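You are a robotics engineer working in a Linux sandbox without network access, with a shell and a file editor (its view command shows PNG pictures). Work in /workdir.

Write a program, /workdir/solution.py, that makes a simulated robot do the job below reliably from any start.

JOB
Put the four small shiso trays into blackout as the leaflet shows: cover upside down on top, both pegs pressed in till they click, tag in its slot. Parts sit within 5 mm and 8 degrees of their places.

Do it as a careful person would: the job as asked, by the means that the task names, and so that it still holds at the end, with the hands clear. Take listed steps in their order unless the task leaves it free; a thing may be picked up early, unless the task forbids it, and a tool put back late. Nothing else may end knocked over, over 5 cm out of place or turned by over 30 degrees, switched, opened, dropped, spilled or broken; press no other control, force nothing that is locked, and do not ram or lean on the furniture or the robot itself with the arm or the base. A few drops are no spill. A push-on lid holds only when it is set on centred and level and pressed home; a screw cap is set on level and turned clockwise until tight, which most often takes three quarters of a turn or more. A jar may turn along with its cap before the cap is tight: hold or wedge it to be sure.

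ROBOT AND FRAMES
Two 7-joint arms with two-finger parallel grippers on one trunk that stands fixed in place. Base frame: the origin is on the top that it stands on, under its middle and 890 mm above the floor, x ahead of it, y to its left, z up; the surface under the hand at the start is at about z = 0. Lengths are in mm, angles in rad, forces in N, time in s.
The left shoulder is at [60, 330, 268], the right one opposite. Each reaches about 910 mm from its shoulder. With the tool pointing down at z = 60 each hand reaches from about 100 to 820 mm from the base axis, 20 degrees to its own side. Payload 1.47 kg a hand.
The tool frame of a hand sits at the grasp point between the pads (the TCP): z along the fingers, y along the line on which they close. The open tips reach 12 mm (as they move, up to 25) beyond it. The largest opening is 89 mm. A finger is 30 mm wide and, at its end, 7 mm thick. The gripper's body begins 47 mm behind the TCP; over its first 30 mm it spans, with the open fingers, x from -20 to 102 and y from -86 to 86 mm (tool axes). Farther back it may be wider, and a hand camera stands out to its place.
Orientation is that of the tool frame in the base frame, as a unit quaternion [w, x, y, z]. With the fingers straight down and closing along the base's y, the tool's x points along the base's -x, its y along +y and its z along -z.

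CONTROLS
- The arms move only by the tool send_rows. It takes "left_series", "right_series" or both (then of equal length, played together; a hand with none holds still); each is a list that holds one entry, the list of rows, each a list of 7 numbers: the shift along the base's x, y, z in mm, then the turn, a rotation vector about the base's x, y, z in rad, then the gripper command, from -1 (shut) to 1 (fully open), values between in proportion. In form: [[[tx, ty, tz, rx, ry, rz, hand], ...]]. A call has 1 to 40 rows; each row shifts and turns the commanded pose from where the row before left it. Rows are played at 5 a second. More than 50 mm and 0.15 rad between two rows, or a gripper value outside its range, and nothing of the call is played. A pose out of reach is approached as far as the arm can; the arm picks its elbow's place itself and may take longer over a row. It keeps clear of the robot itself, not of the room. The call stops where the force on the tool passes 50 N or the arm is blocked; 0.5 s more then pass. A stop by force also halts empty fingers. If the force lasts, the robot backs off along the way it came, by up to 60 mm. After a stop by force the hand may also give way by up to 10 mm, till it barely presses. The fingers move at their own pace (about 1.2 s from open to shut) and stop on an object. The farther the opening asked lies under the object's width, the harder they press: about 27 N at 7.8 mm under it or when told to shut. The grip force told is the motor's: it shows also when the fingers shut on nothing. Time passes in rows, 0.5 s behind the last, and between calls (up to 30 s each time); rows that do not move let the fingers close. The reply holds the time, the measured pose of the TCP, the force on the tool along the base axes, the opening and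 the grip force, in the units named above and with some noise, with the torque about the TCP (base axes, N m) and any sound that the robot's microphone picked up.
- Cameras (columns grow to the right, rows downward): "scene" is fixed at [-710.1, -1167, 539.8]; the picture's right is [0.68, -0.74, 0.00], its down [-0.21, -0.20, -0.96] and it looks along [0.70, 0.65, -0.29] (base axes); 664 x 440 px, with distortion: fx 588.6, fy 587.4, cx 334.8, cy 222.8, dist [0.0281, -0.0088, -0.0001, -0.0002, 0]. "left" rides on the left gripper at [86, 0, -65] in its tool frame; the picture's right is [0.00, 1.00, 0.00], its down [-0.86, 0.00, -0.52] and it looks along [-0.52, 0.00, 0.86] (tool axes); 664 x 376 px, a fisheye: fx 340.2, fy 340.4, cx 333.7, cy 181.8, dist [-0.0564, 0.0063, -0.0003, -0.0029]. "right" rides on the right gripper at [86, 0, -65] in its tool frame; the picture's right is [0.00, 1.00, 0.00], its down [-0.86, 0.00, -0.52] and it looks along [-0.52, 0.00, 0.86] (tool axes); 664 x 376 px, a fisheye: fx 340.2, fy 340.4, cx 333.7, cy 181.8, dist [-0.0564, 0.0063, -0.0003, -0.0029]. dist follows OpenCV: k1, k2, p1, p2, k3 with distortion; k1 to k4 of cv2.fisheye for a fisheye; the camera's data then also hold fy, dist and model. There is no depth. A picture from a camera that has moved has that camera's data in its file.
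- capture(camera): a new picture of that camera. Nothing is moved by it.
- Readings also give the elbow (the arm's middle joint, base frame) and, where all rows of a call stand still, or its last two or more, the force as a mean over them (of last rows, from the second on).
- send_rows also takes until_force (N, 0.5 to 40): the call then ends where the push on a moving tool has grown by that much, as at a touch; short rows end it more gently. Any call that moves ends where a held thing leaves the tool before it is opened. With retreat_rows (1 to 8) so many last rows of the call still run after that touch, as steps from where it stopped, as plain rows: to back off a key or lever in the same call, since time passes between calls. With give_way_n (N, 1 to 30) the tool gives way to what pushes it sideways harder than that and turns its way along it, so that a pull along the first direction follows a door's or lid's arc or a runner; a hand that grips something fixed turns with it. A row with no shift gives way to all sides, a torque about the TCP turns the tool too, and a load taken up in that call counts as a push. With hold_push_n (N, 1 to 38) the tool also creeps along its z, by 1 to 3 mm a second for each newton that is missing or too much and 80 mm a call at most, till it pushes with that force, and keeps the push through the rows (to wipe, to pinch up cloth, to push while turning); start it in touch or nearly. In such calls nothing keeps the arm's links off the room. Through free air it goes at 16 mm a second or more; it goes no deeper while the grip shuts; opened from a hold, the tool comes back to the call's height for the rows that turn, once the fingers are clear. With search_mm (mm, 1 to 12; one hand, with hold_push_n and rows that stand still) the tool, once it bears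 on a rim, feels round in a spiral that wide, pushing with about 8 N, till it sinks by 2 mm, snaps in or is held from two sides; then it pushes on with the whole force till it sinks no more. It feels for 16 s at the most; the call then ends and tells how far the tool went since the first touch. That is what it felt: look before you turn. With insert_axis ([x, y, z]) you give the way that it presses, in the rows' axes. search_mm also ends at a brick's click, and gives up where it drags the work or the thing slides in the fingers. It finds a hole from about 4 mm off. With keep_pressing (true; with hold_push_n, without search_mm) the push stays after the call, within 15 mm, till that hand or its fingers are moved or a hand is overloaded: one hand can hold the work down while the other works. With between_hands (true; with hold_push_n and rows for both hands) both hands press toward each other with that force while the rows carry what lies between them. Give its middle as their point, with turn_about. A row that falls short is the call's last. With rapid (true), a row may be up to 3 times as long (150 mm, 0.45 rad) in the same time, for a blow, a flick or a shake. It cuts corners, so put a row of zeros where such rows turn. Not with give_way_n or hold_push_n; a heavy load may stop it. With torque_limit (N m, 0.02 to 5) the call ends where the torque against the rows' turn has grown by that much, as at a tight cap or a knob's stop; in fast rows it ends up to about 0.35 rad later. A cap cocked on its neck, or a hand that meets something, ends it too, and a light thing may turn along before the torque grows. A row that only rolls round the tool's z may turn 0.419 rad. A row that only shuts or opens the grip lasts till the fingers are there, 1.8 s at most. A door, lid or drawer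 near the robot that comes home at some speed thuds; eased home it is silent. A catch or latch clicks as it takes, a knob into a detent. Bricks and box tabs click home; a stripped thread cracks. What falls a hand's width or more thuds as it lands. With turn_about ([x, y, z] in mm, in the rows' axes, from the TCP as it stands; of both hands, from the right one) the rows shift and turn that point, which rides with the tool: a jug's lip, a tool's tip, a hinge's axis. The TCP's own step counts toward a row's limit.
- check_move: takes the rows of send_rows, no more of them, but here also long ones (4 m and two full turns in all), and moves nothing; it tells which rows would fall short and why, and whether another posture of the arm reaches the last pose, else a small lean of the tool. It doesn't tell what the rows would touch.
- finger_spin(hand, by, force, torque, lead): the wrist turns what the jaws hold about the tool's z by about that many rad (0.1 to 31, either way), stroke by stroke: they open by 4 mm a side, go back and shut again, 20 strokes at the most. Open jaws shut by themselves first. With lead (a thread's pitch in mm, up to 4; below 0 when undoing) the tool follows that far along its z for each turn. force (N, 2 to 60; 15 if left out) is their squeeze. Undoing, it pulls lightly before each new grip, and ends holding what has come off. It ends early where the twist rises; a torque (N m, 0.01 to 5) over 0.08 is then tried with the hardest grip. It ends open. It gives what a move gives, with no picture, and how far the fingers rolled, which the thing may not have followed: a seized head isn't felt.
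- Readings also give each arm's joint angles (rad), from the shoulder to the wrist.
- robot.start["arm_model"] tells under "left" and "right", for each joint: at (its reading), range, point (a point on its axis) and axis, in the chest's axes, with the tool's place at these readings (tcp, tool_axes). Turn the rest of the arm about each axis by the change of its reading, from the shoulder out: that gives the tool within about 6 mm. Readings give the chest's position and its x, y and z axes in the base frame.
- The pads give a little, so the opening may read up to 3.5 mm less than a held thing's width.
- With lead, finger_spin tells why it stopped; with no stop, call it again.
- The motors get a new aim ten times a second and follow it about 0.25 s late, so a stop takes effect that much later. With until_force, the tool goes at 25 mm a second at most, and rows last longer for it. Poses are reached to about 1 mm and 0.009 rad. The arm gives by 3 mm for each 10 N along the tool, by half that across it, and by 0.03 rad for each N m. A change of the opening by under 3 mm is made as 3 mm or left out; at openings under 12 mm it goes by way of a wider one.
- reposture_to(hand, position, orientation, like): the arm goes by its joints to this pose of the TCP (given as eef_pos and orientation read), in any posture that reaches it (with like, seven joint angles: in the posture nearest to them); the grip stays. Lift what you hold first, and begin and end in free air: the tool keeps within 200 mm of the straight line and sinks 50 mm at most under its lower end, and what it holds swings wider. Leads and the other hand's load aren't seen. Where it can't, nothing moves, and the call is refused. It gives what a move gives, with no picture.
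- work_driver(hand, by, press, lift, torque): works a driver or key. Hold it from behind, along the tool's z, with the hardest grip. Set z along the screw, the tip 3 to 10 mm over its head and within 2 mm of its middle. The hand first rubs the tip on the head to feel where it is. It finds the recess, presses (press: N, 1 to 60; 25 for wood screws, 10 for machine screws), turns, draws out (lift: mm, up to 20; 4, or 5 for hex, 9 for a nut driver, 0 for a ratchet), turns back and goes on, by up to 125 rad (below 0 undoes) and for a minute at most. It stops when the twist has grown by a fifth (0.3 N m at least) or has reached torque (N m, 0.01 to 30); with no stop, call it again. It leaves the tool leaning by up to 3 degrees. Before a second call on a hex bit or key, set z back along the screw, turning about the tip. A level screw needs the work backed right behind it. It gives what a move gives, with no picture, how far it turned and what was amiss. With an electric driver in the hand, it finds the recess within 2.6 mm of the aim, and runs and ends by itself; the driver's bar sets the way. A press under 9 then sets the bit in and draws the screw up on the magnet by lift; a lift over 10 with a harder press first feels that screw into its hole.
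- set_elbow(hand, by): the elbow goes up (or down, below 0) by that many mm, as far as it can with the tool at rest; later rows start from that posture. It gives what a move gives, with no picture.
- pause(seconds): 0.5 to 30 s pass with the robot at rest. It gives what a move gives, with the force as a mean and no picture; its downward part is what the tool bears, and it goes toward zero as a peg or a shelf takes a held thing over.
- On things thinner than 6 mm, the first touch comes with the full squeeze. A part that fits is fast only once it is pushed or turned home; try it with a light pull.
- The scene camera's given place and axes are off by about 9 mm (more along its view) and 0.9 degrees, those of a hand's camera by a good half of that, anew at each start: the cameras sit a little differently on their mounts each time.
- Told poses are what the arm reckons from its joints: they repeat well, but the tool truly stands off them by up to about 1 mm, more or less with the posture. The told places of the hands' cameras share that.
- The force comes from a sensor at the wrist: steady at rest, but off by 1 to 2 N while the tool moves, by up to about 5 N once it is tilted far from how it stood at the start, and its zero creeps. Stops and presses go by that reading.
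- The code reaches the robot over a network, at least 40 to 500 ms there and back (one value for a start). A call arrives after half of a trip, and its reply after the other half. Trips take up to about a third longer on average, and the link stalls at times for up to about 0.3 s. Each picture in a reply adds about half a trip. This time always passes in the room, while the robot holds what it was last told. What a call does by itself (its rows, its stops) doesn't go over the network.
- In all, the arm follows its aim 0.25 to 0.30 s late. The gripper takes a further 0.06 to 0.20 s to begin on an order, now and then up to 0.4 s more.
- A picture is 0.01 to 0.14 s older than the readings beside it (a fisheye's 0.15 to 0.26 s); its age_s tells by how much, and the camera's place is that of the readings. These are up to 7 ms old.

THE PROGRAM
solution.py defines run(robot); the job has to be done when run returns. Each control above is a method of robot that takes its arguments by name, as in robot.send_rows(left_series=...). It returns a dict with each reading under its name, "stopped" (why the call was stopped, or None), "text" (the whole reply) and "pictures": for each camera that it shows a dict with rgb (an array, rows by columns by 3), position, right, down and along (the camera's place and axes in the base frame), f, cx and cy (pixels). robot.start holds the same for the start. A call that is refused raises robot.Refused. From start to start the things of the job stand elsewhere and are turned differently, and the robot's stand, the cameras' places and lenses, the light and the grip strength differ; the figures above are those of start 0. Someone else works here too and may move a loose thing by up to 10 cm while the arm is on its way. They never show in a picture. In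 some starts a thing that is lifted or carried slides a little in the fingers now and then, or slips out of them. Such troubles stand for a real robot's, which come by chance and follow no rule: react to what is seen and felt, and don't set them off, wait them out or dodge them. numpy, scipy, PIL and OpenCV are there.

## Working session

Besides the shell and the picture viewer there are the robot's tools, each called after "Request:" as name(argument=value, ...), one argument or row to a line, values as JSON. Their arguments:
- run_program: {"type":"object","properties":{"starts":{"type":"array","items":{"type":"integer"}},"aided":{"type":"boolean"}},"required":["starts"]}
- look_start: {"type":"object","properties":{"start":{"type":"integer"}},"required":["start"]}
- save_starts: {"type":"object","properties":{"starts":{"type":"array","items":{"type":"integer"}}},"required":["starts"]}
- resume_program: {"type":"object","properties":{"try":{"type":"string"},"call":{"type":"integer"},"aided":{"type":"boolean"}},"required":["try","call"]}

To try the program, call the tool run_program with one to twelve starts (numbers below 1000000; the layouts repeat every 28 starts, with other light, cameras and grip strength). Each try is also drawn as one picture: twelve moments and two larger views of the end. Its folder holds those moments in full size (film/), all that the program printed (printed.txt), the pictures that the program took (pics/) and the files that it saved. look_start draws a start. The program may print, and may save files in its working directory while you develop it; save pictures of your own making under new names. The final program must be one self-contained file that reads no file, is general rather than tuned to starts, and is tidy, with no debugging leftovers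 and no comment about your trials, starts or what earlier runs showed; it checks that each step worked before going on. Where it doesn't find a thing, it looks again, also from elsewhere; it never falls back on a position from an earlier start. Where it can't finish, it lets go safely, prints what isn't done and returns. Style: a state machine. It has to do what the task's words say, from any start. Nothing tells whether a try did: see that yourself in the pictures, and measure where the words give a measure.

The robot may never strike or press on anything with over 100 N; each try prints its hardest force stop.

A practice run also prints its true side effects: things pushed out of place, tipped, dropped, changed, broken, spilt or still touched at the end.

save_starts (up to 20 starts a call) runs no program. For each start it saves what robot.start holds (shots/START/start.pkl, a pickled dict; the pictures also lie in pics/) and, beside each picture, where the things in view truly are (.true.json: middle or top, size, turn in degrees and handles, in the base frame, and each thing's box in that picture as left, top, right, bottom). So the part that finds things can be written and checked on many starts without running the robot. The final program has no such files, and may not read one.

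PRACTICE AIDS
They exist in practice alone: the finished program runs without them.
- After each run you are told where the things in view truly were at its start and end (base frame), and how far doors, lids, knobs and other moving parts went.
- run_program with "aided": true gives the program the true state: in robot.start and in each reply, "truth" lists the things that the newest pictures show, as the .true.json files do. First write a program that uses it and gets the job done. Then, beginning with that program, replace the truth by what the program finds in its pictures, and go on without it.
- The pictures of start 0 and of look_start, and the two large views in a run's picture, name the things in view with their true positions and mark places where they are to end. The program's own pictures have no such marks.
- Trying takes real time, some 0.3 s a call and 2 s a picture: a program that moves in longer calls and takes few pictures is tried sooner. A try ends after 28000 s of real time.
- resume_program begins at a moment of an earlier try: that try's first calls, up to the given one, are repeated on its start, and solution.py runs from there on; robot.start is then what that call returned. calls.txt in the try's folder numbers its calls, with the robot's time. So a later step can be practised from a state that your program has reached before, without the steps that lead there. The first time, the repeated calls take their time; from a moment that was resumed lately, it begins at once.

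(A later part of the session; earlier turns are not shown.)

```bash
cd /workdir && cat src/c_parts.py src/f_plans.py
```

```text
# ---------------------------------------------------------------- the parts
# Watering tray ("tray") and cover: origin in the middle of the rim plane, z out of the open side,
# ears along y; the tray's slot lies toward +x. Small tray ("pot"): origin under its middle.
# Peg: origin under the head, z toward the head's top. Tag: origin at the stem's end, x across the plate.

BOARD_TOP = 8.0
TRAY_DEPTH, EAR_END, EAR_WIDTH, EAR_THICK, HOLE, SLOT = 40.0, 147.0, 25.5, 6.0, 134.0, 131.0
SEATS = {"orange": (1, -1), "blue": (1, 1), "purple": (-1, -1), "pink": (-1, 1)}
SEAT_OFFSET, SEAT_DEPTH = 54.8, 34.0
PEGS = ("peg 1", "peg 2")
PIVOT = vec(0, HOLE, -EAR_THICK / 2)
KNOB_WIDTH, HEAD_WIDTH, HEAD_LENGTH, SHANK_LENGTH, STEM_LENGTH, TAG_THICK = 18.0, 18.0, 18.0, 18.0, 22.5, 3.0
TURNED_OVER = (np.zeros(3), np.diag([-1.0, 1.0, -1.0]))

COVER_SPHERES = np.array([(x, y, -20, 22) for x in np.linspace(-98, 98, 6) for y in np.linspace(-98, 98, 6)]
                         + [(0, HOLE, -3, 13), (0, -HOLE, -3, 13)])
POT_SPHERES = np.array([(x, y, 20, 20) for x in (-35, 0, 35) for y in (-35, 0, 35)], float)
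PEG_SPHERES = np.array([(0, 0, -12, 6.0)])
TAG_SPHERES = np.array([(0, 0, 5, 5), (0, -14, 36, 10), (0, 14, 36, 10)], float)


def placed(spheres, pose):
    return np.column_stack([spheres[:, :3] @ pose[1].T + pose[0], spheres[:, 3]])


def spun(pose, angle):
    """The pose turned about its own z."""
    return pose[0], pose[1] @ turn(Z * angle)


def fingers_at(tip, along, closing, width):
    """The tool pose that has the finger tips at a point when they are `width` apart."""
    return tip - along * tip_length(width), tool_axes(along, closing)


def ear_grasp(angle, sign, reach=8.0, offset=6.0):
    """Across the round ear at +y; set off the middle of the pads, it lets the cover turn from 35 to -90 degrees.

    At 0 the fingers point along the ear; at positive angles the wrist is on the open side."""
    along, across = -Y * np.cos(angle) - Z * np.sin(angle), Z * np.cos(angle) - Y * np.sin(angle)
    return fingers_at(PIVOT + along * reach + across * offset, along, X * sign, EAR_WIDTH)


def knob_grasp(tilt, sign):
    along = -Z * np.cos(tilt) - X * np.sin(tilt)
    return fingers_at(Z * 56 + along * (8 - 10 * np.sin(tilt)), along, Y * sign, KNOB_WIDTH)


def corner_grasp(corner, tilt, closing, width):
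    """Fingers that lean by `tilt` toward +x, with the lower corner of their ends at a point."""
    along, across = -Z * np.cos(tilt) - X * np.sin(tilt), X * np.cos(tilt) - Z * np.sin(tilt)
    return fingers_at(corner - across * 15, along, closing, width)


def standing_peg_grasp(tilt, sign):
    return corner_grasp(vec(np.interp(tilt / DEG, [0, 45], [15, 5]), 0, 2.5), tilt, Y * sign, HEAD_WIDTH)


def lying_peg_grasp(tilt, sign):
    """Across the head of a peg whose x points up, with the fingers clear of the top under it."""
    return corner_grasp(vec(30 * np.cos(tilt) - 7.2, 0, np.interp(tilt / DEG, [32, 45], [10.5, 13]) - 30 * np.sin(tilt)), tilt, Y * sign, HEAD_WIDTH)


def peg_outline(angle):
    """How far a lying peg reaches either way along a level line at `angle` to its cross direction."""
    reach = np.array([(y, z) for y in (-9, 9) for z in (0, HEAD_LENGTH)] + [(0, -SHANK_LENGTH)]) @ vec(np.cos(angle), np.sin(angle))
    return reach.min(), reach.max()


def peg_pinch(angle, offset, tilt, sign):
    """Fingers that close on a lying peg along such a line, set off sideways from the middle of its head."""
    closing, side = Y * np.cos(angle) + Z * np.sin(angle), Z * np.cos(angle) - Y * np.sin(angle)
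    ground = closing * np.mean(peg_outline(angle)) + side * 9 * side[2] - X * 9, np.column_stack([-side, closing, X])
    return compose(ground, corner_grasp(vec(15 - tilt / DEG / 3 + offset, 0, 2), tilt, Y * sign, HEAD_WIDTH))


def peg_press(tilt, sign):
    """Shut fingers on the head's top."""
    return corner_grasp(vec(0 if tilt else 15, 0, HEAD_LENGTH), tilt, Y * sign, 0)


def tag_grasp(tilt, sign):
    """On the upper half of the plate, which stands clear of the cover's skirt."""
    corner = vec(np.interp(tilt / DEG, [0, 20, 62], [15, 10, -5]), 0, 37.5)
    return compose(level([0, 0, 0], 90 * DEG), corner_grasp(corner, tilt, Y * sign, 3))


def raised(pivot, facing, angle):
    """The cover held at `pivot`, turned by `angle` from open side up; half way its open side looks toward `facing`."""
    ear = -facing * np.cos(angle) + Z * np.sin(angle)
    normal = facing * np.sin(angle) + Z * np.cos(angle)
    axes = np.column_stack([np.cross(ear, normal), ear, normal])
    return pivot - axes @ PIVOT, axes


def stands(pose):
    return pose[1][2, 2] > 0.85


def kind(name):
    return "pot" if name in SEATS else name.split()[0]


LEAFLET_LEAN = turn(Y * 20 * DEG)
SHELL = [Box((0, 0, -6), (240, 240, 12), 3), Box((0, 0, -14), (215, 215, 28), 6), Box((0, 0, -20), (209, 209, 40), 6)]
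EARS = Box((0, 0, -3), (25, 292, 6))
BOARD = Box((0, 0, -4), (320, 920, 8))
SHELVES = [Box((620, y, 500), (500, 700, 1400)) for y in (-900, 900)]
BULK = {"board": [BOARD, Box((-138, 285, 10), (24, 100, 22)), Box((-138, 400, 13), (20, 32, 26)), *SHELVES],
        "leaflet": [Box(LEAFLET_LEAN @ vec(55, 0, 145), (120, 440, 300), 0, LEAFLET_LEAN)],
        "bottle": [Box((0, 0, 100), (104, 104, 280), 40)],
        "tray": SHELL, "cover": SHELL,
        "pot": [Box((0, 0, 22), (107, 107, 44), 8), Box((0, 0, 50), (18, 18, 26), 4)],
        "peg": [Box((0, 0, 9), (18, 18, 18), 5), Box((0, 0, -9), (8, 8, 18), 3)],
        "tag": [Box((0, 0, 36), (4, 46, 28))]}


class Scene(dict):
    """The pose of each thing as last seen, and where the parts belong."""

    def floor(self, point, margin=0.0):
        """Height of the top under a point."""
        inside = np.abs((point - self["board"][0]) @ self["board"][1])[:2] < vec(160, 460) + margin
        return BOARD_TOP if inside.all() else 0.0

    def seat(self, colour):
        return compose(self["tray"], level([*vec(*SEATS[colour]) * SEAT_OFFSET, -SEAT_DEPTH], 0))

    def lid(self):
        return compose(self["tray"], TURNED_OVER)

    def hole(self, end):
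        """The pose of a peg that is home; its x points away from the tray."""
        return compose(self["tray"], level([0, end * HOLE, EAR_THICK], end * 90 * DEG))

    def rack(self, end):
        """The pose of a peg in one of the two holes of the board's peg rack."""
        return compose(self["board"], level([-138, 285 + 30 * end, 21], 0))

    def slot(self):
        return compose(self["tray"], level([SLOT, 0, -STEM_LENGTH], 0))

    def offset(self, name, place):
        """Where a part is in the frame of a place, and by how much it is tilted and turned against it."""
        position, axes = compose(inverse(place), self[name])
        return position, np.arccos(np.clip(axes[2, 2], -1, 1)), bearing(axes[:, 0])

    def seated(self, colour):
        position, tilt, twist = self.offset(colour, self.seat(colour))
        return np.abs(position).max() < 3.5 and tilt < 4 * DEG and abs(wrap(twist, 90 * DEG)) < 5 * DEG

    def cover_hole(self, end):
        """The top of the hole in that ear of the laid cover which is nearer to the tray's."""
        holes = [self["cover"][0] + self["cover"][1] @ vec(0, y, -EAR_THICK) for y in (HOLE, -HOLE)]
        return min(holes, key=lambda hole: np.linalg.norm(hole - self.hole(end)[0]))

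    def covered(self, slack):
        """Whether the cover lies upside down on the tray, with its holes within `slack` of the tray's."""
        position, tilt, _ = self.offset("cover", self.lid())
        return tilt < 6 * DEG and abs(position[2]) < 9 and all(np.linalg.norm((self.cover_hole(e) - self.hole(e)[0])[:2]) < slack for e in (1, -1))

    def peg_in(self, place):
        """The peg that stands in a hole, if there is one."""
        for name in PEGS:
            position, tilt, _ = self.offset(name, place)
            if np.linalg.norm(position[:2]) < 6 and position[2] < 11 and tilt < 20 * DEG:
                return name
        return None

    def tagged(self):
        position, tilt, twist = self.offset("tag", self.slot())
        return np.abs(position).max() < 4 and tilt < 8 * DEG and abs(wrap(twist, np.pi)) < 8 * DEG

    def obstacles(self, *without):
        """Boxes for all things but the named ones; "ears" names the ears of tray and cover."""
        ears = [] if "ears" in without else [EARS]
        return [box.placed(self[name]) for name in self if name not in without
                for box in BULK[kind(name)] + (ears if name in ("tray", "cover") else [])]


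# ---------------------------------------------------------------- planning the steps
# The choice of each option is a function that gives its path for the scene as last seen.

OPENINGS = {"pot": 44, "cover": 40, "peg": 26, "tag": 14}
LOADS = {"pot": POT_SPHERES, "cover": COVER_SPHERES, "peg": PEG_SPHERES, "tag": TAG_SPHERES}
READY, CARRY_HEIGHT, PEG_PROUD = 65.0, 100.0, 8.0
# Pinched by an ear, the cover turns in the fingers under its weight; friction holds it between two angles.
DROOP, HANGING = 64 * DEG, 97 * DEG
# Pinched deep by upright fingers, it sags by this much and locks.
SAG = 20 * DEG
COVER_HANG, TRIP_OVERLAP = EAR_END + HOLE, 5.0
RAISED, TRIPPED = 6, 11
EASY_PEG = 3.3


def option(path_of, penalty, *arguments):
    def choice():
        return path_of(*arguments)
    choice.arguments = arguments
    return choice, choice(), penalty


def visit(tool):
    """Tool poses: ready, at work, withdrawn."""
    return [shifted(tool, Z * READY), tool, shifted(tool, Z * READY)]


def pick_and_place(start, goal, grasp, lift, detour=0.0):
    """Tool poses: ready, grasp, lifted, on the way, over the goal, at the goal, withdrawn."""
    first, last = compose(start, grasp), compose(goal, grasp)
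    up, over = (shifted(tool, Z * max(lift - part[0][2], 45)) for tool, part in ((first, start), (last, goal)))
    return [shifted(first, Z * READY), first, up, shifted(between(up, over, 0.5), X * detour), over, last, shifted(last, Z * READY)]


def raising(cover, tilt, lean):
    """Stations (cover, grasp angle) on which its +y ear is lifted round the other one till it hangs.

    The fingers start `tilt` off upright, leaning away from the cover, and end leaning by `lean` toward its open side."""
    up = cover[1][2, 2] > 0
    foot = cover[0] + cover[1] @ (vec(0, -158, -TRAY_DEPTH) if up else vec(0, -EAR_END, 0))
    chord = cover[0] + cover[1] @ PIVOT - foot
    out, slope = unit(chord * [1, 1, 0]), np.arcsin(unit(chord)[2])
    sense, droop = (1, DROOP) if up else (-1, np.pi - HANGING)
    stations = [(cover, sense * (90 * DEG - tilt))]
    for fraction, rise in ((0.35, 0), (0.7, 0), (1, 0), (1, 1)):
        angle = slope + (droop - slope) * fraction
        pivot = foot + (out * np.cos(angle) + Z * np.sin(angle)) * np.interp(fraction, [0, 1], [np.linalg.norm(chord), COVER_HANG + 12])
        pivot[2] = max(foot[2], BOARD_TOP) + COVER_HANG + 25 if rise else pivot[2]
        stations.append((raised(pivot, -out * sense, angle if up else np.pi - angle), sense * (90 * DEG - tilt - angle)))
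    return stations + [(raised(pivot, -out * sense, HANGING), hanging_grasp(lean))]


def hanging_grasp(lean):
    return lean + 90 * DEG - HANGING


def laying(tray, lean, end, tilt, skew):
    """Stations on which the hanging cover trips over the end of one ear of the tray and comes down toward `end`.

    With `skew` it comes down turned about that ear's hole."""
    facing = turn(Z * skew) @ tray[1][:, 1] * end
    trip, stations = tray[0] - tray[1][:, 1] * end * HOLE - facing * (EAR_END - HOLE), []
    for angle, back in zip(vec(83, 83, 68, 52, 36, 22, 10, abs(skew) / DEG / 8) * DEG, (22, 0, 0, 0, 0, 0, 0, 0)):
        length = COVER_HANG - np.interp(angle / DEG, [20, 60], [0, TRIP_OVERLAP])
        pivot = trip + (facing * np.cos(angle) + Z * np.sin(angle)) * length + (Z * np.cos(angle) - facing * np.sin(angle)) * EAR_THICK / 2
        grasp = np.interp(angle / DEG, [0, 83], [tilt - 90 * DEG, hanging_grasp(lean)])
        stations.append((raised(pivot - facing * back, facing, np.pi - angle), grasp))
    return stations


def swing_between(a, b, long_way):
    swing = wrap(bearing(b[1][:, 2]) - bearing(a[1][:, 2]))
    return swing - 2 * np.pi * np.sign(swing) * long_way


def carrying(first, last, long_way, bends, height):
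    """Stations between two hanging ones, with the cover's lower end at `height`.

    `bends` has two rows (x, y, turn) by which the way leaves the straight one."""
    (a, angle), (b, _) = first, last
    swing = swing_between(a, b, long_way)
    return [((vec(*(a[0] + (b[0] - a[0]) * f)[:2] + bend[:2], height + EAR_END), turn(Z * (swing * f + bend[2])) @ a[1]), angle)
            for f, bend in zip((0, 1 / 3, 2 / 3, 1), np.pad(bends, ((1, 1), (0, 0))))]


def ear_path(stations, sign):
    poses = [compose(pose, ear_grasp(angle, sign)) for pose, angle in stations]
    return [shifted(poses[0], Z * READY), *poses, shifted(poses[-1], Z * READY)]


def room_for(spheres, obstacles):
    return min((box.distance(spheres[:, :3]) - spheres[:, 3]).min() for box in obstacles)


def cheapest(plans, count=6):
    return list(itertools.islice(plans, count))


def cost_of(pair):
    return pair[0].cost + pair[1].cost + 0.1 * np.abs(pair[0].exit - pair[1].entry).max()


class Planner:
    """Finds clear paths for each step, cheapest first."""

    def __init__(self, link, scene):
        self.link, self.scene = link, scene
        self.arms = list(link.arms.values())

    def either_arm(self, options, obstacles, opening, guesses=8):
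        return sorted((p for arm in self.arms for p in arm.plans(options, obstacles, opening, guesses=guesses)), key=lambda p: p.cost)

    def transfers(self, options, obstacles, opening, load_of):
        """The best ways to carry a part along paths from `pick_and_place`."""
        return cheapest(p for p in self.either_arm(options, obstacles, opening) if p.carries(load_of(p), 2, 4, obstacles))

    def view(self, arm, target, distance, azimuths, obstacles):
        """Ways to bring a hand's camera over a point; the azimuth is the side on which the camera rides."""
        def path(azimuth, tilt):
            axes = turn(Z * azimuth) @ turn(Y * -tilt) @ np.diag([1.0, -1.0, -1.0])
            return [(target - axes @ (CAMERA_PLACE + distance * CAMERA_AIM), axes)]

        options = [option(path, abs(tilt - 25) / 25, azimuth, tilt * DEG) for azimuth in azimuths for tilt in (0, 12, 25)]
        return arm.plans(options, obstacles, FULL_OPENING, guesses=16)

    def pot(self, colour):
        scene = self.scene

        def path(azimuth, tilt, sign, quarter, detour):
            grasp = compose(level([0, 0, 0], azimuth), knob_grasp(tilt, sign))
            return pick_and_place(scene[colour], spun(scene.seat(colour), quarter), grasp, CARRY_HEIGHT, detour)

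        def load_of(plan):
            return placed(POT_SPHERES, compose(inverse(plan.path[1]), scene[colour]))

        twist = yaw_of(scene[colour]) - yaw_of(scene["tray"])
        quarters = [q for q in np.arange(4) * 90 * DEG if abs(wrap(q - twist)) < 130 * DEG]
        for tilts, detours in (([0], [0, -80]), ([0, 25 * DEG], [0, 110]), ([0, 25 * DEG, 40 * DEG], [-150, 0, 200])):
            options = [option(path, tilt + abs(detour) / 400 + 0.2 * abs(wrap(quarter - twist)), azimuth, tilt, sign, quarter, detour)
                       for azimuth in np.arange(0, 360, 30) * DEG for tilt in tilts for sign in ((1, -1) if tilt else (1,))
                       for quarter in quarters for detour in detours]
            plans = self.transfers(options, scene.obstacles(colour), OPENINGS["pot"], load_of)
            if plans and (plans[0].cost < 1.6 or len(tilts) > 1):
                break
        return plans

    def lay_downs(self):
        """Each (arm, sign, lean, end, tilt, skew) with which the hanging cover can be laid on the tray."""
        obstacles, found = self.scene.obstacles("ears", "cover"), []
        for skews in ([0], [-5 * DEG, 5 * DEG], [-10 * DEG, 10 * DEG]):
            for arm, sign, lean in itertools.product(self.arms, (1, -1), vec(-20, 5, 30) * DEG):
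                options = [(way, ear_path(laying(self.scene["tray"], lean, *way), sign)[1:], 0)
                           for way in itertools.product((1, -1), (0, 25 * DEG), skews)]
                load = placed(COVER_SPHERES, inverse(ear_grasp(hanging_grasp(lean), sign)))
                ways = {p.choice for p in arm.plans(options, obstacles, OPENINGS["cover"], guesses=20) if p.carries(load, 0, 1, [])}
                found += [(arm, sign, lean, *way) for way in sorted(ways)]
            if found:
                break
        return found

    def raisings(self, covers, arm, sign, lean):
        """Plans to raise the cover from any of these poses; their choice is (index, half turn, tilt)."""
        tilts = vec(55, 65) * DEG if covers[0][1][2, 2] > 0 else vec(0, 25) * DEG
        options = [((k, half, tilt), ear_path(raising(spun(cover, half), tilt, lean), sign)[:-1], tilt - tilts[0])
                   for k, cover in enumerate(covers) for half in (0, np.pi) for tilt in tilts]
        return arm.plans(options, self.scene.obstacles("ears", "cover"), OPENINGS["cover"], guesses=20 if len(covers) == 1 else 4)

    def cover(self, lay_downs, rounds=8):
        """Ways to raise the cover by an ear till it hangs, carry it over and lay it down the other way up."""
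        scene, rng = self.scene, self.link.rng
        obstacles, hindrances = scene.obstacles("ears", "cover"), scene.obstacles("cover") + ROBOT_STAND

        def stations(lean, half, tilt, end, last_tilt, skew, long_way, bends, height):
            rise, fall = raising(spun(scene["cover"], half), tilt, lean), laying(scene["tray"], lean, end, last_tilt, skew)
            return rise + carrying(rise[-1], fall[0], long_way, bends, height) + fall

        def path(sign, *way):
            return ear_path(stations(*way), sign)

        def free(poses):
            swept = [placed(COVER_SPHERES, between(a, b, f)) for a, b in zip(poses, poses[1:]) for f in np.linspace(0, 1, 5)]
            return room_for(np.vstack(swept), hindrances) > 0

        def clear_of_arms(plan):
            sign, lean = plan.choice.arguments[:2]
            return plan.carries(placed(COVER_SPHERES, inverse(ear_grasp(hanging_grasp(lean), sign))), RAISED, TRIPPED, [])

        ends = []
        for grip, falls in itertools.groupby(lay_downs, lambda way: way[:3]):
            rises = sorted({p.choice[1:] for p in self.raisings([scene["cover"]], *grip)})
            ends += [(*grip, *rise, *fall[3:]) for fall in falls for rise in rises]
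        plans = []
        for attempt in range(rounds if ends else 0):
            bends = (rng.normal(0, 1, (2, 3)) * vec(70, 50, 0.4) + vec(30, 0, 0)) * (attempt % 4 > 0)
            options = {arm: [] for arm in self.arms}
            for (arm, sign, *way), long_way in itertools.product(ends, (False, True)):
                for height in (40, 100):
                    poses = [pose for pose, _ in stations(*way, long_way, bends, height)[RAISED - 1:TRIPPED]]
                    swing = abs(swing_between(poses[0], poses[-1], long_way))
                    if swing < 4.8 and free(poses[:-1]):
                        length = sum(np.linalg.norm(a[0] - b[0]) for a, b in zip(poses, poses[1:]))
                        options[arm].append(option(path, swing / 5 + length / 800 + (way[2] + way[4] - 1) * 1.2, sign, *way, long_way, bends, height))
                        break
            for arm in self.arms:
                plans += cheapest(filter(clear_of_arms, arm.plans(options[arm], obstacles, OPENINGS["cover"])), 2)
            if plans and min(p.cost for p in plans) < 2.8 + 0.15 * attempt:
                break
        return sorted(plans, key=lambda p: p.cost)

    def free_spots(self, name, xs, yaws, room):
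        """Poses on the board with room to spare for a part that lies as it does now."""
        scene, part = self.scene, self.scene[name]
        height = BOARD_TOP + (TRAY_DEPTH if name == "cover" else HEAD_WIDTH / 2)
        axes = np.eye(3) if name == "cover" else np.column_stack([Z, -Y, X])
        spots = [compose(scene["board"], (vec(x, y, height - BOARD_TOP), turn(Z * yaw) @ axes))
                 for x in xs for y in np.arange(-420, 421, 60) for yaw in yaws]
        others = scene.obstacles(name, "board") + [box.placed(scene["board"]) for box in BULK["board"] if box is not BOARD]
        return [spot for spot in spots if room_for(placed(LOADS[kind(name)], spot), others) > room
                and np.linalg.norm(spot[0] - part[0]) + 100 * np.linalg.norm(rotvec(spot[1] @ part[1].T)) > 25]

    def cover_shift(self, lay_downs):
        """Ways to carry the cover, open side up, to a place from which it can be laid on the tray."""
        scene, now = self.scene, self.scene["cover"]
        spots = self.free_spots("cover", (-20, 30), np.arange(0, 180, 22.5) * DEG, 12)
        ease = {}
        for grip in {way[:3] for way in lay_downs} if spots else ():
            for p in self.raisings(spots, *grip):
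                ease[p.choice[0]] = min(p.cost, ease.get(p.choice[0], np.inf))

        def path(k, half, goal_half, sign, lift):
            grasp = ear_grasp(90 * DEG, sign, 11, -3.5)
            return pick_and_place(spun(scene["cover"], half), spun(spots[k], goal_half), grasp, lift)

        def load_of(plan):
            held = inverse(ear_grasp(90 * DEG, plan.choice.arguments[3], 11, -3.5))
            sagging = compose(held, (PIVOT - turn(X * SAG) @ PIVOT, turn(X * SAG)))
            return np.vstack([placed(COVER_SPHERES, held), placed(COVER_SPHERES, sagging)])

        best = sorted(ease, key=lambda k: ease[k] + np.linalg.norm(spots[k][0] - now[0]) / 500)
        for k in best[:14]:
            options = [option(path, abs(wrap(yaw_of(now) + half - yaw_of(spots[k]) - goal_half)) / 3 + lift / 200, k, half, goal_half, sign, lift)
                       for half in (0, np.pi) for goal_half in (0, np.pi) for sign in (1, -1) for lift in (170, 235)]
            plans = self.transfers(options, scene.obstacles("ears", "cover"), OPENINGS["cover"], load_of)
            if plans and Planner(self.link, Scene(scene, cover=spots[k])).cover(lay_downs, 4):
                return plans
        return []

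    def fetch_and_set(self, name, goal, grasps, pick_turns, place_turns, opening):
        """Pairs of plans that take a small part and set it at `goal()`; the arm may change its posture in between.

        `grasps` are pairs (grasp, penalty); the turns are pairs (angle about the part's z, penalty)."""
        def fetch(k, angle):
            return visit(compose(spun(self.scene[name], angle), grasps[k][0]))

        def deliver(k, angle):
            return visit(compose(spun(goal(), angle), grasps[k][0]))

        obstacles, pairs = self.scene.obstacles(name, "ears"), []
        for arm in self.arms:
            options = [option(fetch, cost + grasps[k][1], k, angle) for k in range(len(grasps)) for angle, cost in pick_turns]
            picks = arm.plans(options, obstacles, opening)
            for k in {p.choice.arguments[0] for p in picks}:
                places = arm.plans([option(deliver, cost, k, angle) for angle, cost in place_turns], obstacles, opening)
                pairs += itertools.product(cheapest((p for p in picks if p.choice.arguments[0] == k), 3), cheapest(places, 3))
        return sorted(pairs, key=cost_of)

    def peg(self, name, goal):
        """Ways to stand a peg in the hole where it would have the pose `goal()`."""
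        if stands(self.scene[name]):
            grasps = [(standing_peg_grasp(tilt * DEG, sign), tilt / 30) for tilt in (0, 22, 45) for sign in (1, -1)]
            pick_turns = [(angle * DEG, 0) for angle in range(0, 360, 30)]
        else:
            grasps, pick_turns = [(lying_peg_grasp(tilt * DEG, sign), 0) for tilt in (32, 45) for sign in (1, -1)], [(0, 0)]
        place_turns = [(angle * DEG, abs(angle) / 80) for angle in range(-120, 121, 20)]
        return self.fetch_and_set(name, lambda: shifted(goal(), Z * PEG_PROUD), grasps, pick_turns, place_turns, OPENINGS["peg"])

    def peg_shift(self, name, goal):
        """Ways to move a lying peg to a place from which it can be stood at `goal()`."""
        spots = self.free_spots(name, (-50, 30), np.arange(0, 360, 90) * DEG, 70)
        spots.sort(key=lambda spot: np.linalg.norm(spot[0] - goal()[0]) + np.linalg.norm(spot[0] - self.scene[name][0]) / 2)
        onward = ((spot, Planner(self.link, Scene(self.scene, **{name: spot})).peg(name, goal)) for spot in spots[:32])
        for spot in cheapest((spot for spot, pairs in onward if pairs and cost_of(pairs[0]) < EASY_PEG - 0.3), 1):
            pairs = []
            for tilt, angle in itertools.product(vec(0, 25, 45) * DEG, vec(0, 90, 20, -20, 75, 105, 40, -40) * DEG):
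                offsets = (0, -6, 6, -11, 11) if tilt == 0 else (0, -3, 3)
                grasps = [(peg_pinch(angle + half, offset, tilt, sign), abs(offset) / 25 + abs(np.sin(2 * angle)))
                          for offset in offsets for sign in (1, -1) for half in ((0, np.pi) if tilt else (0,))]
                pairs += self.fetch_and_set(name, lambda: spot, grasps, [(0, 0)], [(0, 0)], np.ptp(peg_outline(angle)) + 8)
                if pairs and min(map(cost_of, pairs)) < 3.2:
                    break
            return sorted(pairs, key=cost_of)
        return []

    def press(self, name, end):
        """Ways to press on the head of a peg that stands in its hole."""
        def path(azimuth, tilt, sign):
            return visit(compose(spun(self.scene.hole(end), azimuth), peg_press(tilt, sign)))

        options = [option(path, tilt / 15, azimuth * DEG, tilt * DEG, sign)
                   for azimuth in range(-120, 121, 30) for tilt in (0, 20, 40) for sign in (1, -1)]
        return cheapest(self.either_arm(options, self.scene.obstacles(name), 0))

    def tag(self):
        grasps = [(tag_grasp(tilt * DEG, sign), tilt / 40) for tilt in (0, 20, 35, 50) for sign in (1, -1)]
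        turns = [(0, 0), (np.pi, 0)]
        return self.fetch_and_set("tag", self.scene.slot, grasps, turns, turns, OPENINGS["tag"])
```

```bash
cd /workdir && cat src/g_job.py
```

```text
# ---------------------------------------------------------------- the job

MOST_TRIES, MOST_TROUBLES = 9, 30
DRAG_REACH, DRAG_DEPTH = 60.0, 5.0
HOPS = [(0, 0)] + [(3 * np.cos(a), 3 * np.sin(a)) for a in np.arange(6) * np.pi / 3]


class Job:
    """The state machine: each state does one step, checks it and returns the next state."""

    def __init__(self, robot):
        self.link, self.scene = Link(robot), Scene()
        self.planner, self.eyes = Planner(self.link, self.scene), Eyes(self.link, self.scene)
        self.done, self.tries = set(), collections.Counter()
        self.part = None    # the part that is being worked on
        self.plan = None    # the plan within whose path a hand is
        self.trail = []     # poses and postures that lead back to where the held part was taken

    def run(self):
        state, troubles = self.survey, 0
        while state:
            try:
                state = state()
            except Trouble as trouble:
                print(f"{state.__name__}: {type(trouble).__name__}: {trouble}")
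                troubles += 1
                if isinstance(trouble, Lost):
                    self.part = str(trouble)
                if isinstance(trouble, Slipped):
                    self.trail = []
                if state == self.give_up:
                    return
                state = self.give_up if troubles > MOST_TROUBLES else self.choose if isinstance(trouble, Moved) else self.recover

    # ------------------------------------------------------------ states

    def survey(self):
        self.eyes.survey()
        return self.choose

    def choose(self):
        """The first step of the leaflet that is not done."""
        scene = self.scene
        unpressed = [name for name in (scene.peg_in(scene.hole(end)) for end in (1, -1)) if name and name not in self.done]
        steps = [(colour, self.seat_pot) for colour in SEATS] + [("pots", self.check_pots), ("cover", self.lay_cover)]
        steps += [(name, self.press_peg) for name in unpressed] + [(name, self.place_peg) for name in PEGS]
        steps += [("tag", self.insert_tag), ("all", self.check_all)]
        for self.part, state in steps:
            if self.part not in self.done:
                self.tries[self.part, state] += 1
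                return state if self.tries[self.part, state] <= MOST_TRIES else self.give_up
        return self.finish

    def seat_pot(self):
        colour = self.part
        plan = self.enter(self.planner.pot(colour))
        arm, path = plan.arm, self.take(plan, KNOB_WIDTH)
        self.carry(path[2], step=25)
        self.carry(*path[3:5])
        target = self.aim(plan, 5, "tray")
        self.carry(shifted(target, Z * 13), step=20, within=0.5)
        arm.feel(shifted(target, -Z * 3), 3, step=2)
        if arm.pose[0][2] - target[0][2] > 3.5:
            raise Trouble(f"the {colour} tray does not sink into its place")
        self.release()
        self.look(arm, "tray", colour)
        return self.judge(self.scene.seated(colour))

    def check_pots(self):
        self.examine("tray", *SEATS)
        self.done -= {colour for colour in SEATS if not self.scene.seated(colour)}
        return self.judge(self.done >= set(SEATS))

    def lay_cover(self):
        if self.scene.covered(DRAG_REACH):
            return self.judge(True)
        lay_downs = self.planner.lay_downs()
        plans = self.planner.cover(lay_downs)
        if not plans and stands(self.scene["cover"]):
            return self.shift_cover
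        plan = self.enter(plans)
        arm, path = plan.arm, self.take(plan, EAR_WIDTH)
        self.carry(*path[2:RAISED + 1], step=20, angle=0.08)
        self.carry(*path[RAISED + 1:TRIPPED], step=25, angle=0.1)
        lift = Z * self.gauge_hang(arm, path[TRIPPED])
        self.carry(shifted(path[TRIPPED], lift))
        self.trail = []
        arm.move(*(shifted(pose, lift) for pose in path[TRIPPED + 1:-2]), between(path[-3], path[-2], 0.75), step=15, angle=0.06)
        arm.feel(shifted(path[-2], -Z * 3), 4, step=2)
        self.scene["cover"] = compose(arm.pose, inverse(ear_grasp(plan.choice.arguments[5] - 90 * DEG, plan.choice.arguments[0])))
        self.release()
        self.examine("tray", "cover")
        return self.judge(self.scene.covered(DRAG_REACH))

    def shift_cover(self):
        plan = self.enter(self.planner.cover_shift(self.planner.lay_downs()))
        arm, path = plan.arm, self.take(plan, EAR_WIDTH)
        self.carry(*path[2:5], step=20, angle=0.08)
        self.carry(shifted(path[5], Z * 15), step=15)
        arm.feel(shifted(path[5], -Z * 3), 4, step=2)
        self.scene["cover"] = compose(path[5], inverse(self.grasp))
        self.release()
        self.examine("cover")
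        return self.choose

    def place_peg(self):
        """Stands a peg in a free hole of the tray, or else moves one to where that is easier."""
        scene, planner = self.scene, self.planner
        loose = [name for name in PEGS if name not in self.done]
        ends = [end for end in (1, -1) if not scene.peg_in(scene.hole(end))]
        holes = {end: lambda end=end: scene.hole(end) for end in ends}
        racks = [lambda end=end: scene.rack(end) for end in (1, -1) if not scene.peg_in(scene.rack(end))]
        direct = [(name, end, pairs) for name in loose for end in ends if (pairs := planner.peg(name, holes[end]))]
        direct.sort(key=lambda way: -cost_of(way[2][0]) if stands(scene[way[0]]) else cost_of(way[2][0]))
        if direct and (stands(scene[direct[0][0]]) or cost_of(direct[0][2][0]) < EASY_PEG):
            return self.peg_to_tray(*direct[0])
        for goals, shift in ((holes.values(), True), (racks, False), (racks, True)):
            for self.part, goal in itertools.product(loose, goals):
                pairs = [] if stands(scene[self.part]) else (planner.peg_shift if shift else planner.peg)(self.part, goal)
                if pairs:
                    return self.shift_peg(pairs) if shift else self.peg_to_rack(pairs)
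        if direct:
            return self.peg_to_tray(*direct[0])
        raise Unreachable("no way to take a peg")

    def shift_peg(self, pairs):
        place = self.fetch(pairs, pairs[0][0].opening - 8)
        self.carry(shifted(place.path[1], Z * 12), step=20)
        place.arm.feel(shifted(place.path[1], -Z * 4), 3, step=2)
        self.scene[self.part] = compose(place.path[1], inverse(self.grasp))
        self.release()
        self.look(place.arm, self.part)
        return self.choose

    def peg_to_rack(self, pairs):
        place = self.fetch(pairs, HEAD_WIDTH)
        home = shifted(self.aim(place, 1, "board"), -Z * PEG_PROUD)
        self.carry(shifted(home, Z * (SHANK_LENGTH + 3)), step=15, within=0.5)
        self.seek(shifted(home, Z * 2))
        self.release()
        self.look(place.arm, self.part)
        return self.choose

    def peg_to_tray(self, name, end, pairs):
        """Puts the peg's point into the cover's hole, draws that over the tray's hole and lets the peg in."""
        self.part = name
        place = self.fetch(pairs, HEAD_WIDTH)
        arm, home = place.arm, shifted(self.aim(place, 1, "tray", "cover"), -Z * PEG_PROUD)
        if not self.scene.covered(DRAG_REACH):
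            self.done.discard("cover")
            raise Trouble("the cover is out of place")
        offset = self.scene.cover_hole(end) - self.scene.hole(end)[0]
        for hop in HOPS:
            over = shifted(home, offset + vec(*hop, SHANK_LENGTH + 3))
            self.carry(over, step=15, within=0.5)
            if not arm.feel(shifted(over, -Z * (DRAG_DEPTH + 3)), 3, step=1.5) or arm.pose[0][2] < over[0][2] - 6:
                break
            arm.move(over)
        else:
            raise Trouble("the peg does not find the cover's hole")
        arm.move(shifted(home, vec(*hop, SHANK_LENGTH - DRAG_DEPTH + max(0, offset[2]))), step=5, within=0.5)
        self.seek(shifted(home, Z * 6))
        self.release()
        self.look(arm, name)
        return self.choose

    def press_peg(self):
        name, scene = self.part, self.scene
        end = 1 if scene.peg_in(scene.hole(1)) == name else -1
        plan = self.enter(self.planner.press(name, end))
        arm, home = plan.arm, plan.path[1]
        arm.move(shifted(home, Z * 16), step=20, within=0.5)
        self.link.sounds.clear()
        for force in (24, 27):
            arm.feel(shifted(home, -Z * 14), force, step=1.5)
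            if any("snap" in sound or "click" in sound for sound in self.link.sounds):
                self.done.add(name)
                break
            arm.move(shifted(home, Z * 10))
        self.release()
        self.look(arm, name)
        return self.choose

    def insert_tag(self):
        place = self.fetch(self.planner.tag(), TAG_THICK)
        home = self.aim(place, 1, "tray")
        self.carry(shifted(home, Z * (STEM_LENGTH + 3)), step=15, within=0.5)
        self.seek(home)
        self.release()
        self.look(place.arm, "tray", "tag")
        return self.judge(self.scene.tagged())

    def check_all(self):
        scene = self.scene
        self.examine("tray", "cover", "tag", *PEGS)
        self.done &= {*SEATS, "pots", "cover", *(scene.peg_in(scene.hole(end)) for end in (1, -1)), scene.tagged() and "tag"}
        return self.judge(scene.covered(5) and self.done >= {"tag", *PEGS})

    def recover(self):
        """Puts back what is held, draws the hand away and looks for the part again."""
        self.let_go()
        self.examine(self.part if self.part in self.scene else "tray")
        return self.choose

    def finish(self):
        for arm in self.planner.arms:
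            self.park(arm)
        print("The blackout set is complete.")

    def give_up(self):
        print("Not done:", ", ".join(name for name in (*SEATS, "cover", *PEGS, "tag") if name not in self.done) or "the last check")
        self.let_go()

    # ------------------------------------------------------------ moves that the states share

    def judge(self, worked):
        if worked:
            self.done.add(self.part)
        return self.choose

    def park(self, arm):
        arm.reposture(PARKED, self.scene.obstacles())

    def enter(self, plans):
        """Parks the other arm and brings a hand to the beginning of the first plan that it can get to."""
        for plan in plans[:5]:
            arm = plan.arm
            try:
                self.park(arm.other)
                if not self.trail and abs(arm.asked - plan.opening) > 3:
                    arm.grip(plan.opening)
                self.plan = None
                arm.reposture(plan.entry, self.scene.obstacles(*([self.part] if self.trail else [])))
                arm.move(plan.path[0])
            except Unreachable:
                continue
            self.plan = plan
            return plan
        raise Unreachable(f"no clear way for {self.part}")

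    def look(self, arm, *names):
        self.eyes.look(arm, names, self.part if self.trail else None)
        self.scene.update({colour: self.scene.seat(colour) for colour in SEATS if colour in self.done and colour not in names})

    def examine(self, *names):
        """Looks at things from above the first of them."""
        azimuths, obstacles = np.arange(8) * 45 * DEG, self.scene.obstacles()
        plans = [p for arm in self.planner.arms for p in self.planner.view(arm, self.scene[names[0]][0], 330, azimuths, obstacles)]
        self.look(self.enter(sorted(plans, key=lambda p: p.cost)).arm, *names)

    def take(self, plan, width):
        """Looks at the part once more and grips it; returns the path as it then is."""
        arm = plan.arm
        self.look(arm, self.part)
        path = plan.renewed()
        arm.move(path[0], shifted(path[1], Z * 25), within=0.5)
        if arm.feel(path[1], 5, step=5) and arm.miss(path[1]) > 3:
            raise Trouble(f"the fingers met something above {self.part}")
        if abs(arm.grip(0) - width) > 3.5 or arm.opening < 1.2:
            raise Trouble(f"the fingers missed {self.part}")
        self.grasp = compose(inverse(self.scene[self.part]), path[1])
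        arm.load = placed(LOADS[kind(self.part)], inverse(self.grasp))
        self.trail = [path[1]]
        return path

    def carry(self, *poses, **pace):
        self.plan.arm.move(*poses, **pace)
        self.trail += poses

    def fetch(self, pairs, width):
        """Takes a small part and brings it over its goal; returns the plan for setting it down."""
        pick = self.enter(list(dict.fromkeys(pick for pick, _ in pairs)))
        self.carry(self.take(pick, width)[2], step=15)
        self.trail.append(pick.arm.posture)
        return self.enter([place for first, place in pairs if first is pick])

    def aim(self, plan, index, *names):
        """Looks at the held part and its goal; returns the pose of that index, corrected for how the part lies in the hand."""
        self.scene[self.part] = compose(plan.arm.pose, inverse(self.grasp))
        self.look(plan.arm, *names, self.part)
        target = compose(compose(plan.choice()[index], inverse(self.grasp)), compose(inverse(self.scene[self.part]), plan.arm.pose))
        if apart(target, plan.path[index]) > 30:
            raise Trouble(f"{self.part} or its goal has moved")
        self.grasp = compose(inverse(self.scene[self.part]), plan.arm.pose)
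        return target

    def seek(self, goal):
        """Lets the held part down into the hole under it, and feels round for the hole if it bears on the rim."""
        arm = self.plan.arm
        arm.feel(shifted(goal, -Z * 2), 4, step=1.5)
        if arm.pose[0][2] > goal[0][2] + 2.5:
            arm.sink(8, 5)
        if arm.pose[0][2] > goal[0][2] + 3:
            raise Trouble(f"{self.part} does not go in")
        self.scene[self.part] = compose(arm.pose, inverse(self.grasp))

    def gauge_hang(self, arm, trip):
        """Touches the top with the hanging cover's lower ear; tells by how much the hand has to stay above its plan."""
        tip = trip[0] - self.scene["tray"][0]
        if not arm.feel(shifted(trip, -Z * 52), 3, step=5):
            raise Trouble("the cover does not reach the top")
        gaps = arm.pose[0][2] - trip[0][2] + (self.scene["tray"][0][2] - TRIP_OVERLAP - vec(BOARD_TOP, 0)) - 1.2
        return float(np.clip(min(gaps, key=abs), -4, 4))

    def release(self):
        arm, self.trail = self.plan.arm, []
        arm.load = NO_LOAD
        arm.grip(self.plan.opening)
        arm.move(shifted(arm.pose, Z * READY), step=25)

    def let_go(self):
        """Takes a held part back the way it came, then opens the hand and lifts it."""
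        if not self.plan:
            return
        arm = self.plan.arm
        while self.trail:
            station = self.trail.pop()
            if isinstance(station, np.ndarray):
                arm.reposture(station, self.scene.obstacles(self.part))
            elif self.trail:
                arm.move(station, step=25, angle=0.1)
            else:
                arm.feel(station, 4, step=5)
                self.scene[self.part] = compose(arm.pose, inverse(self.grasp))
        self.release()
        self.plan = None


def run(robot):
    Job(robot).run()
```

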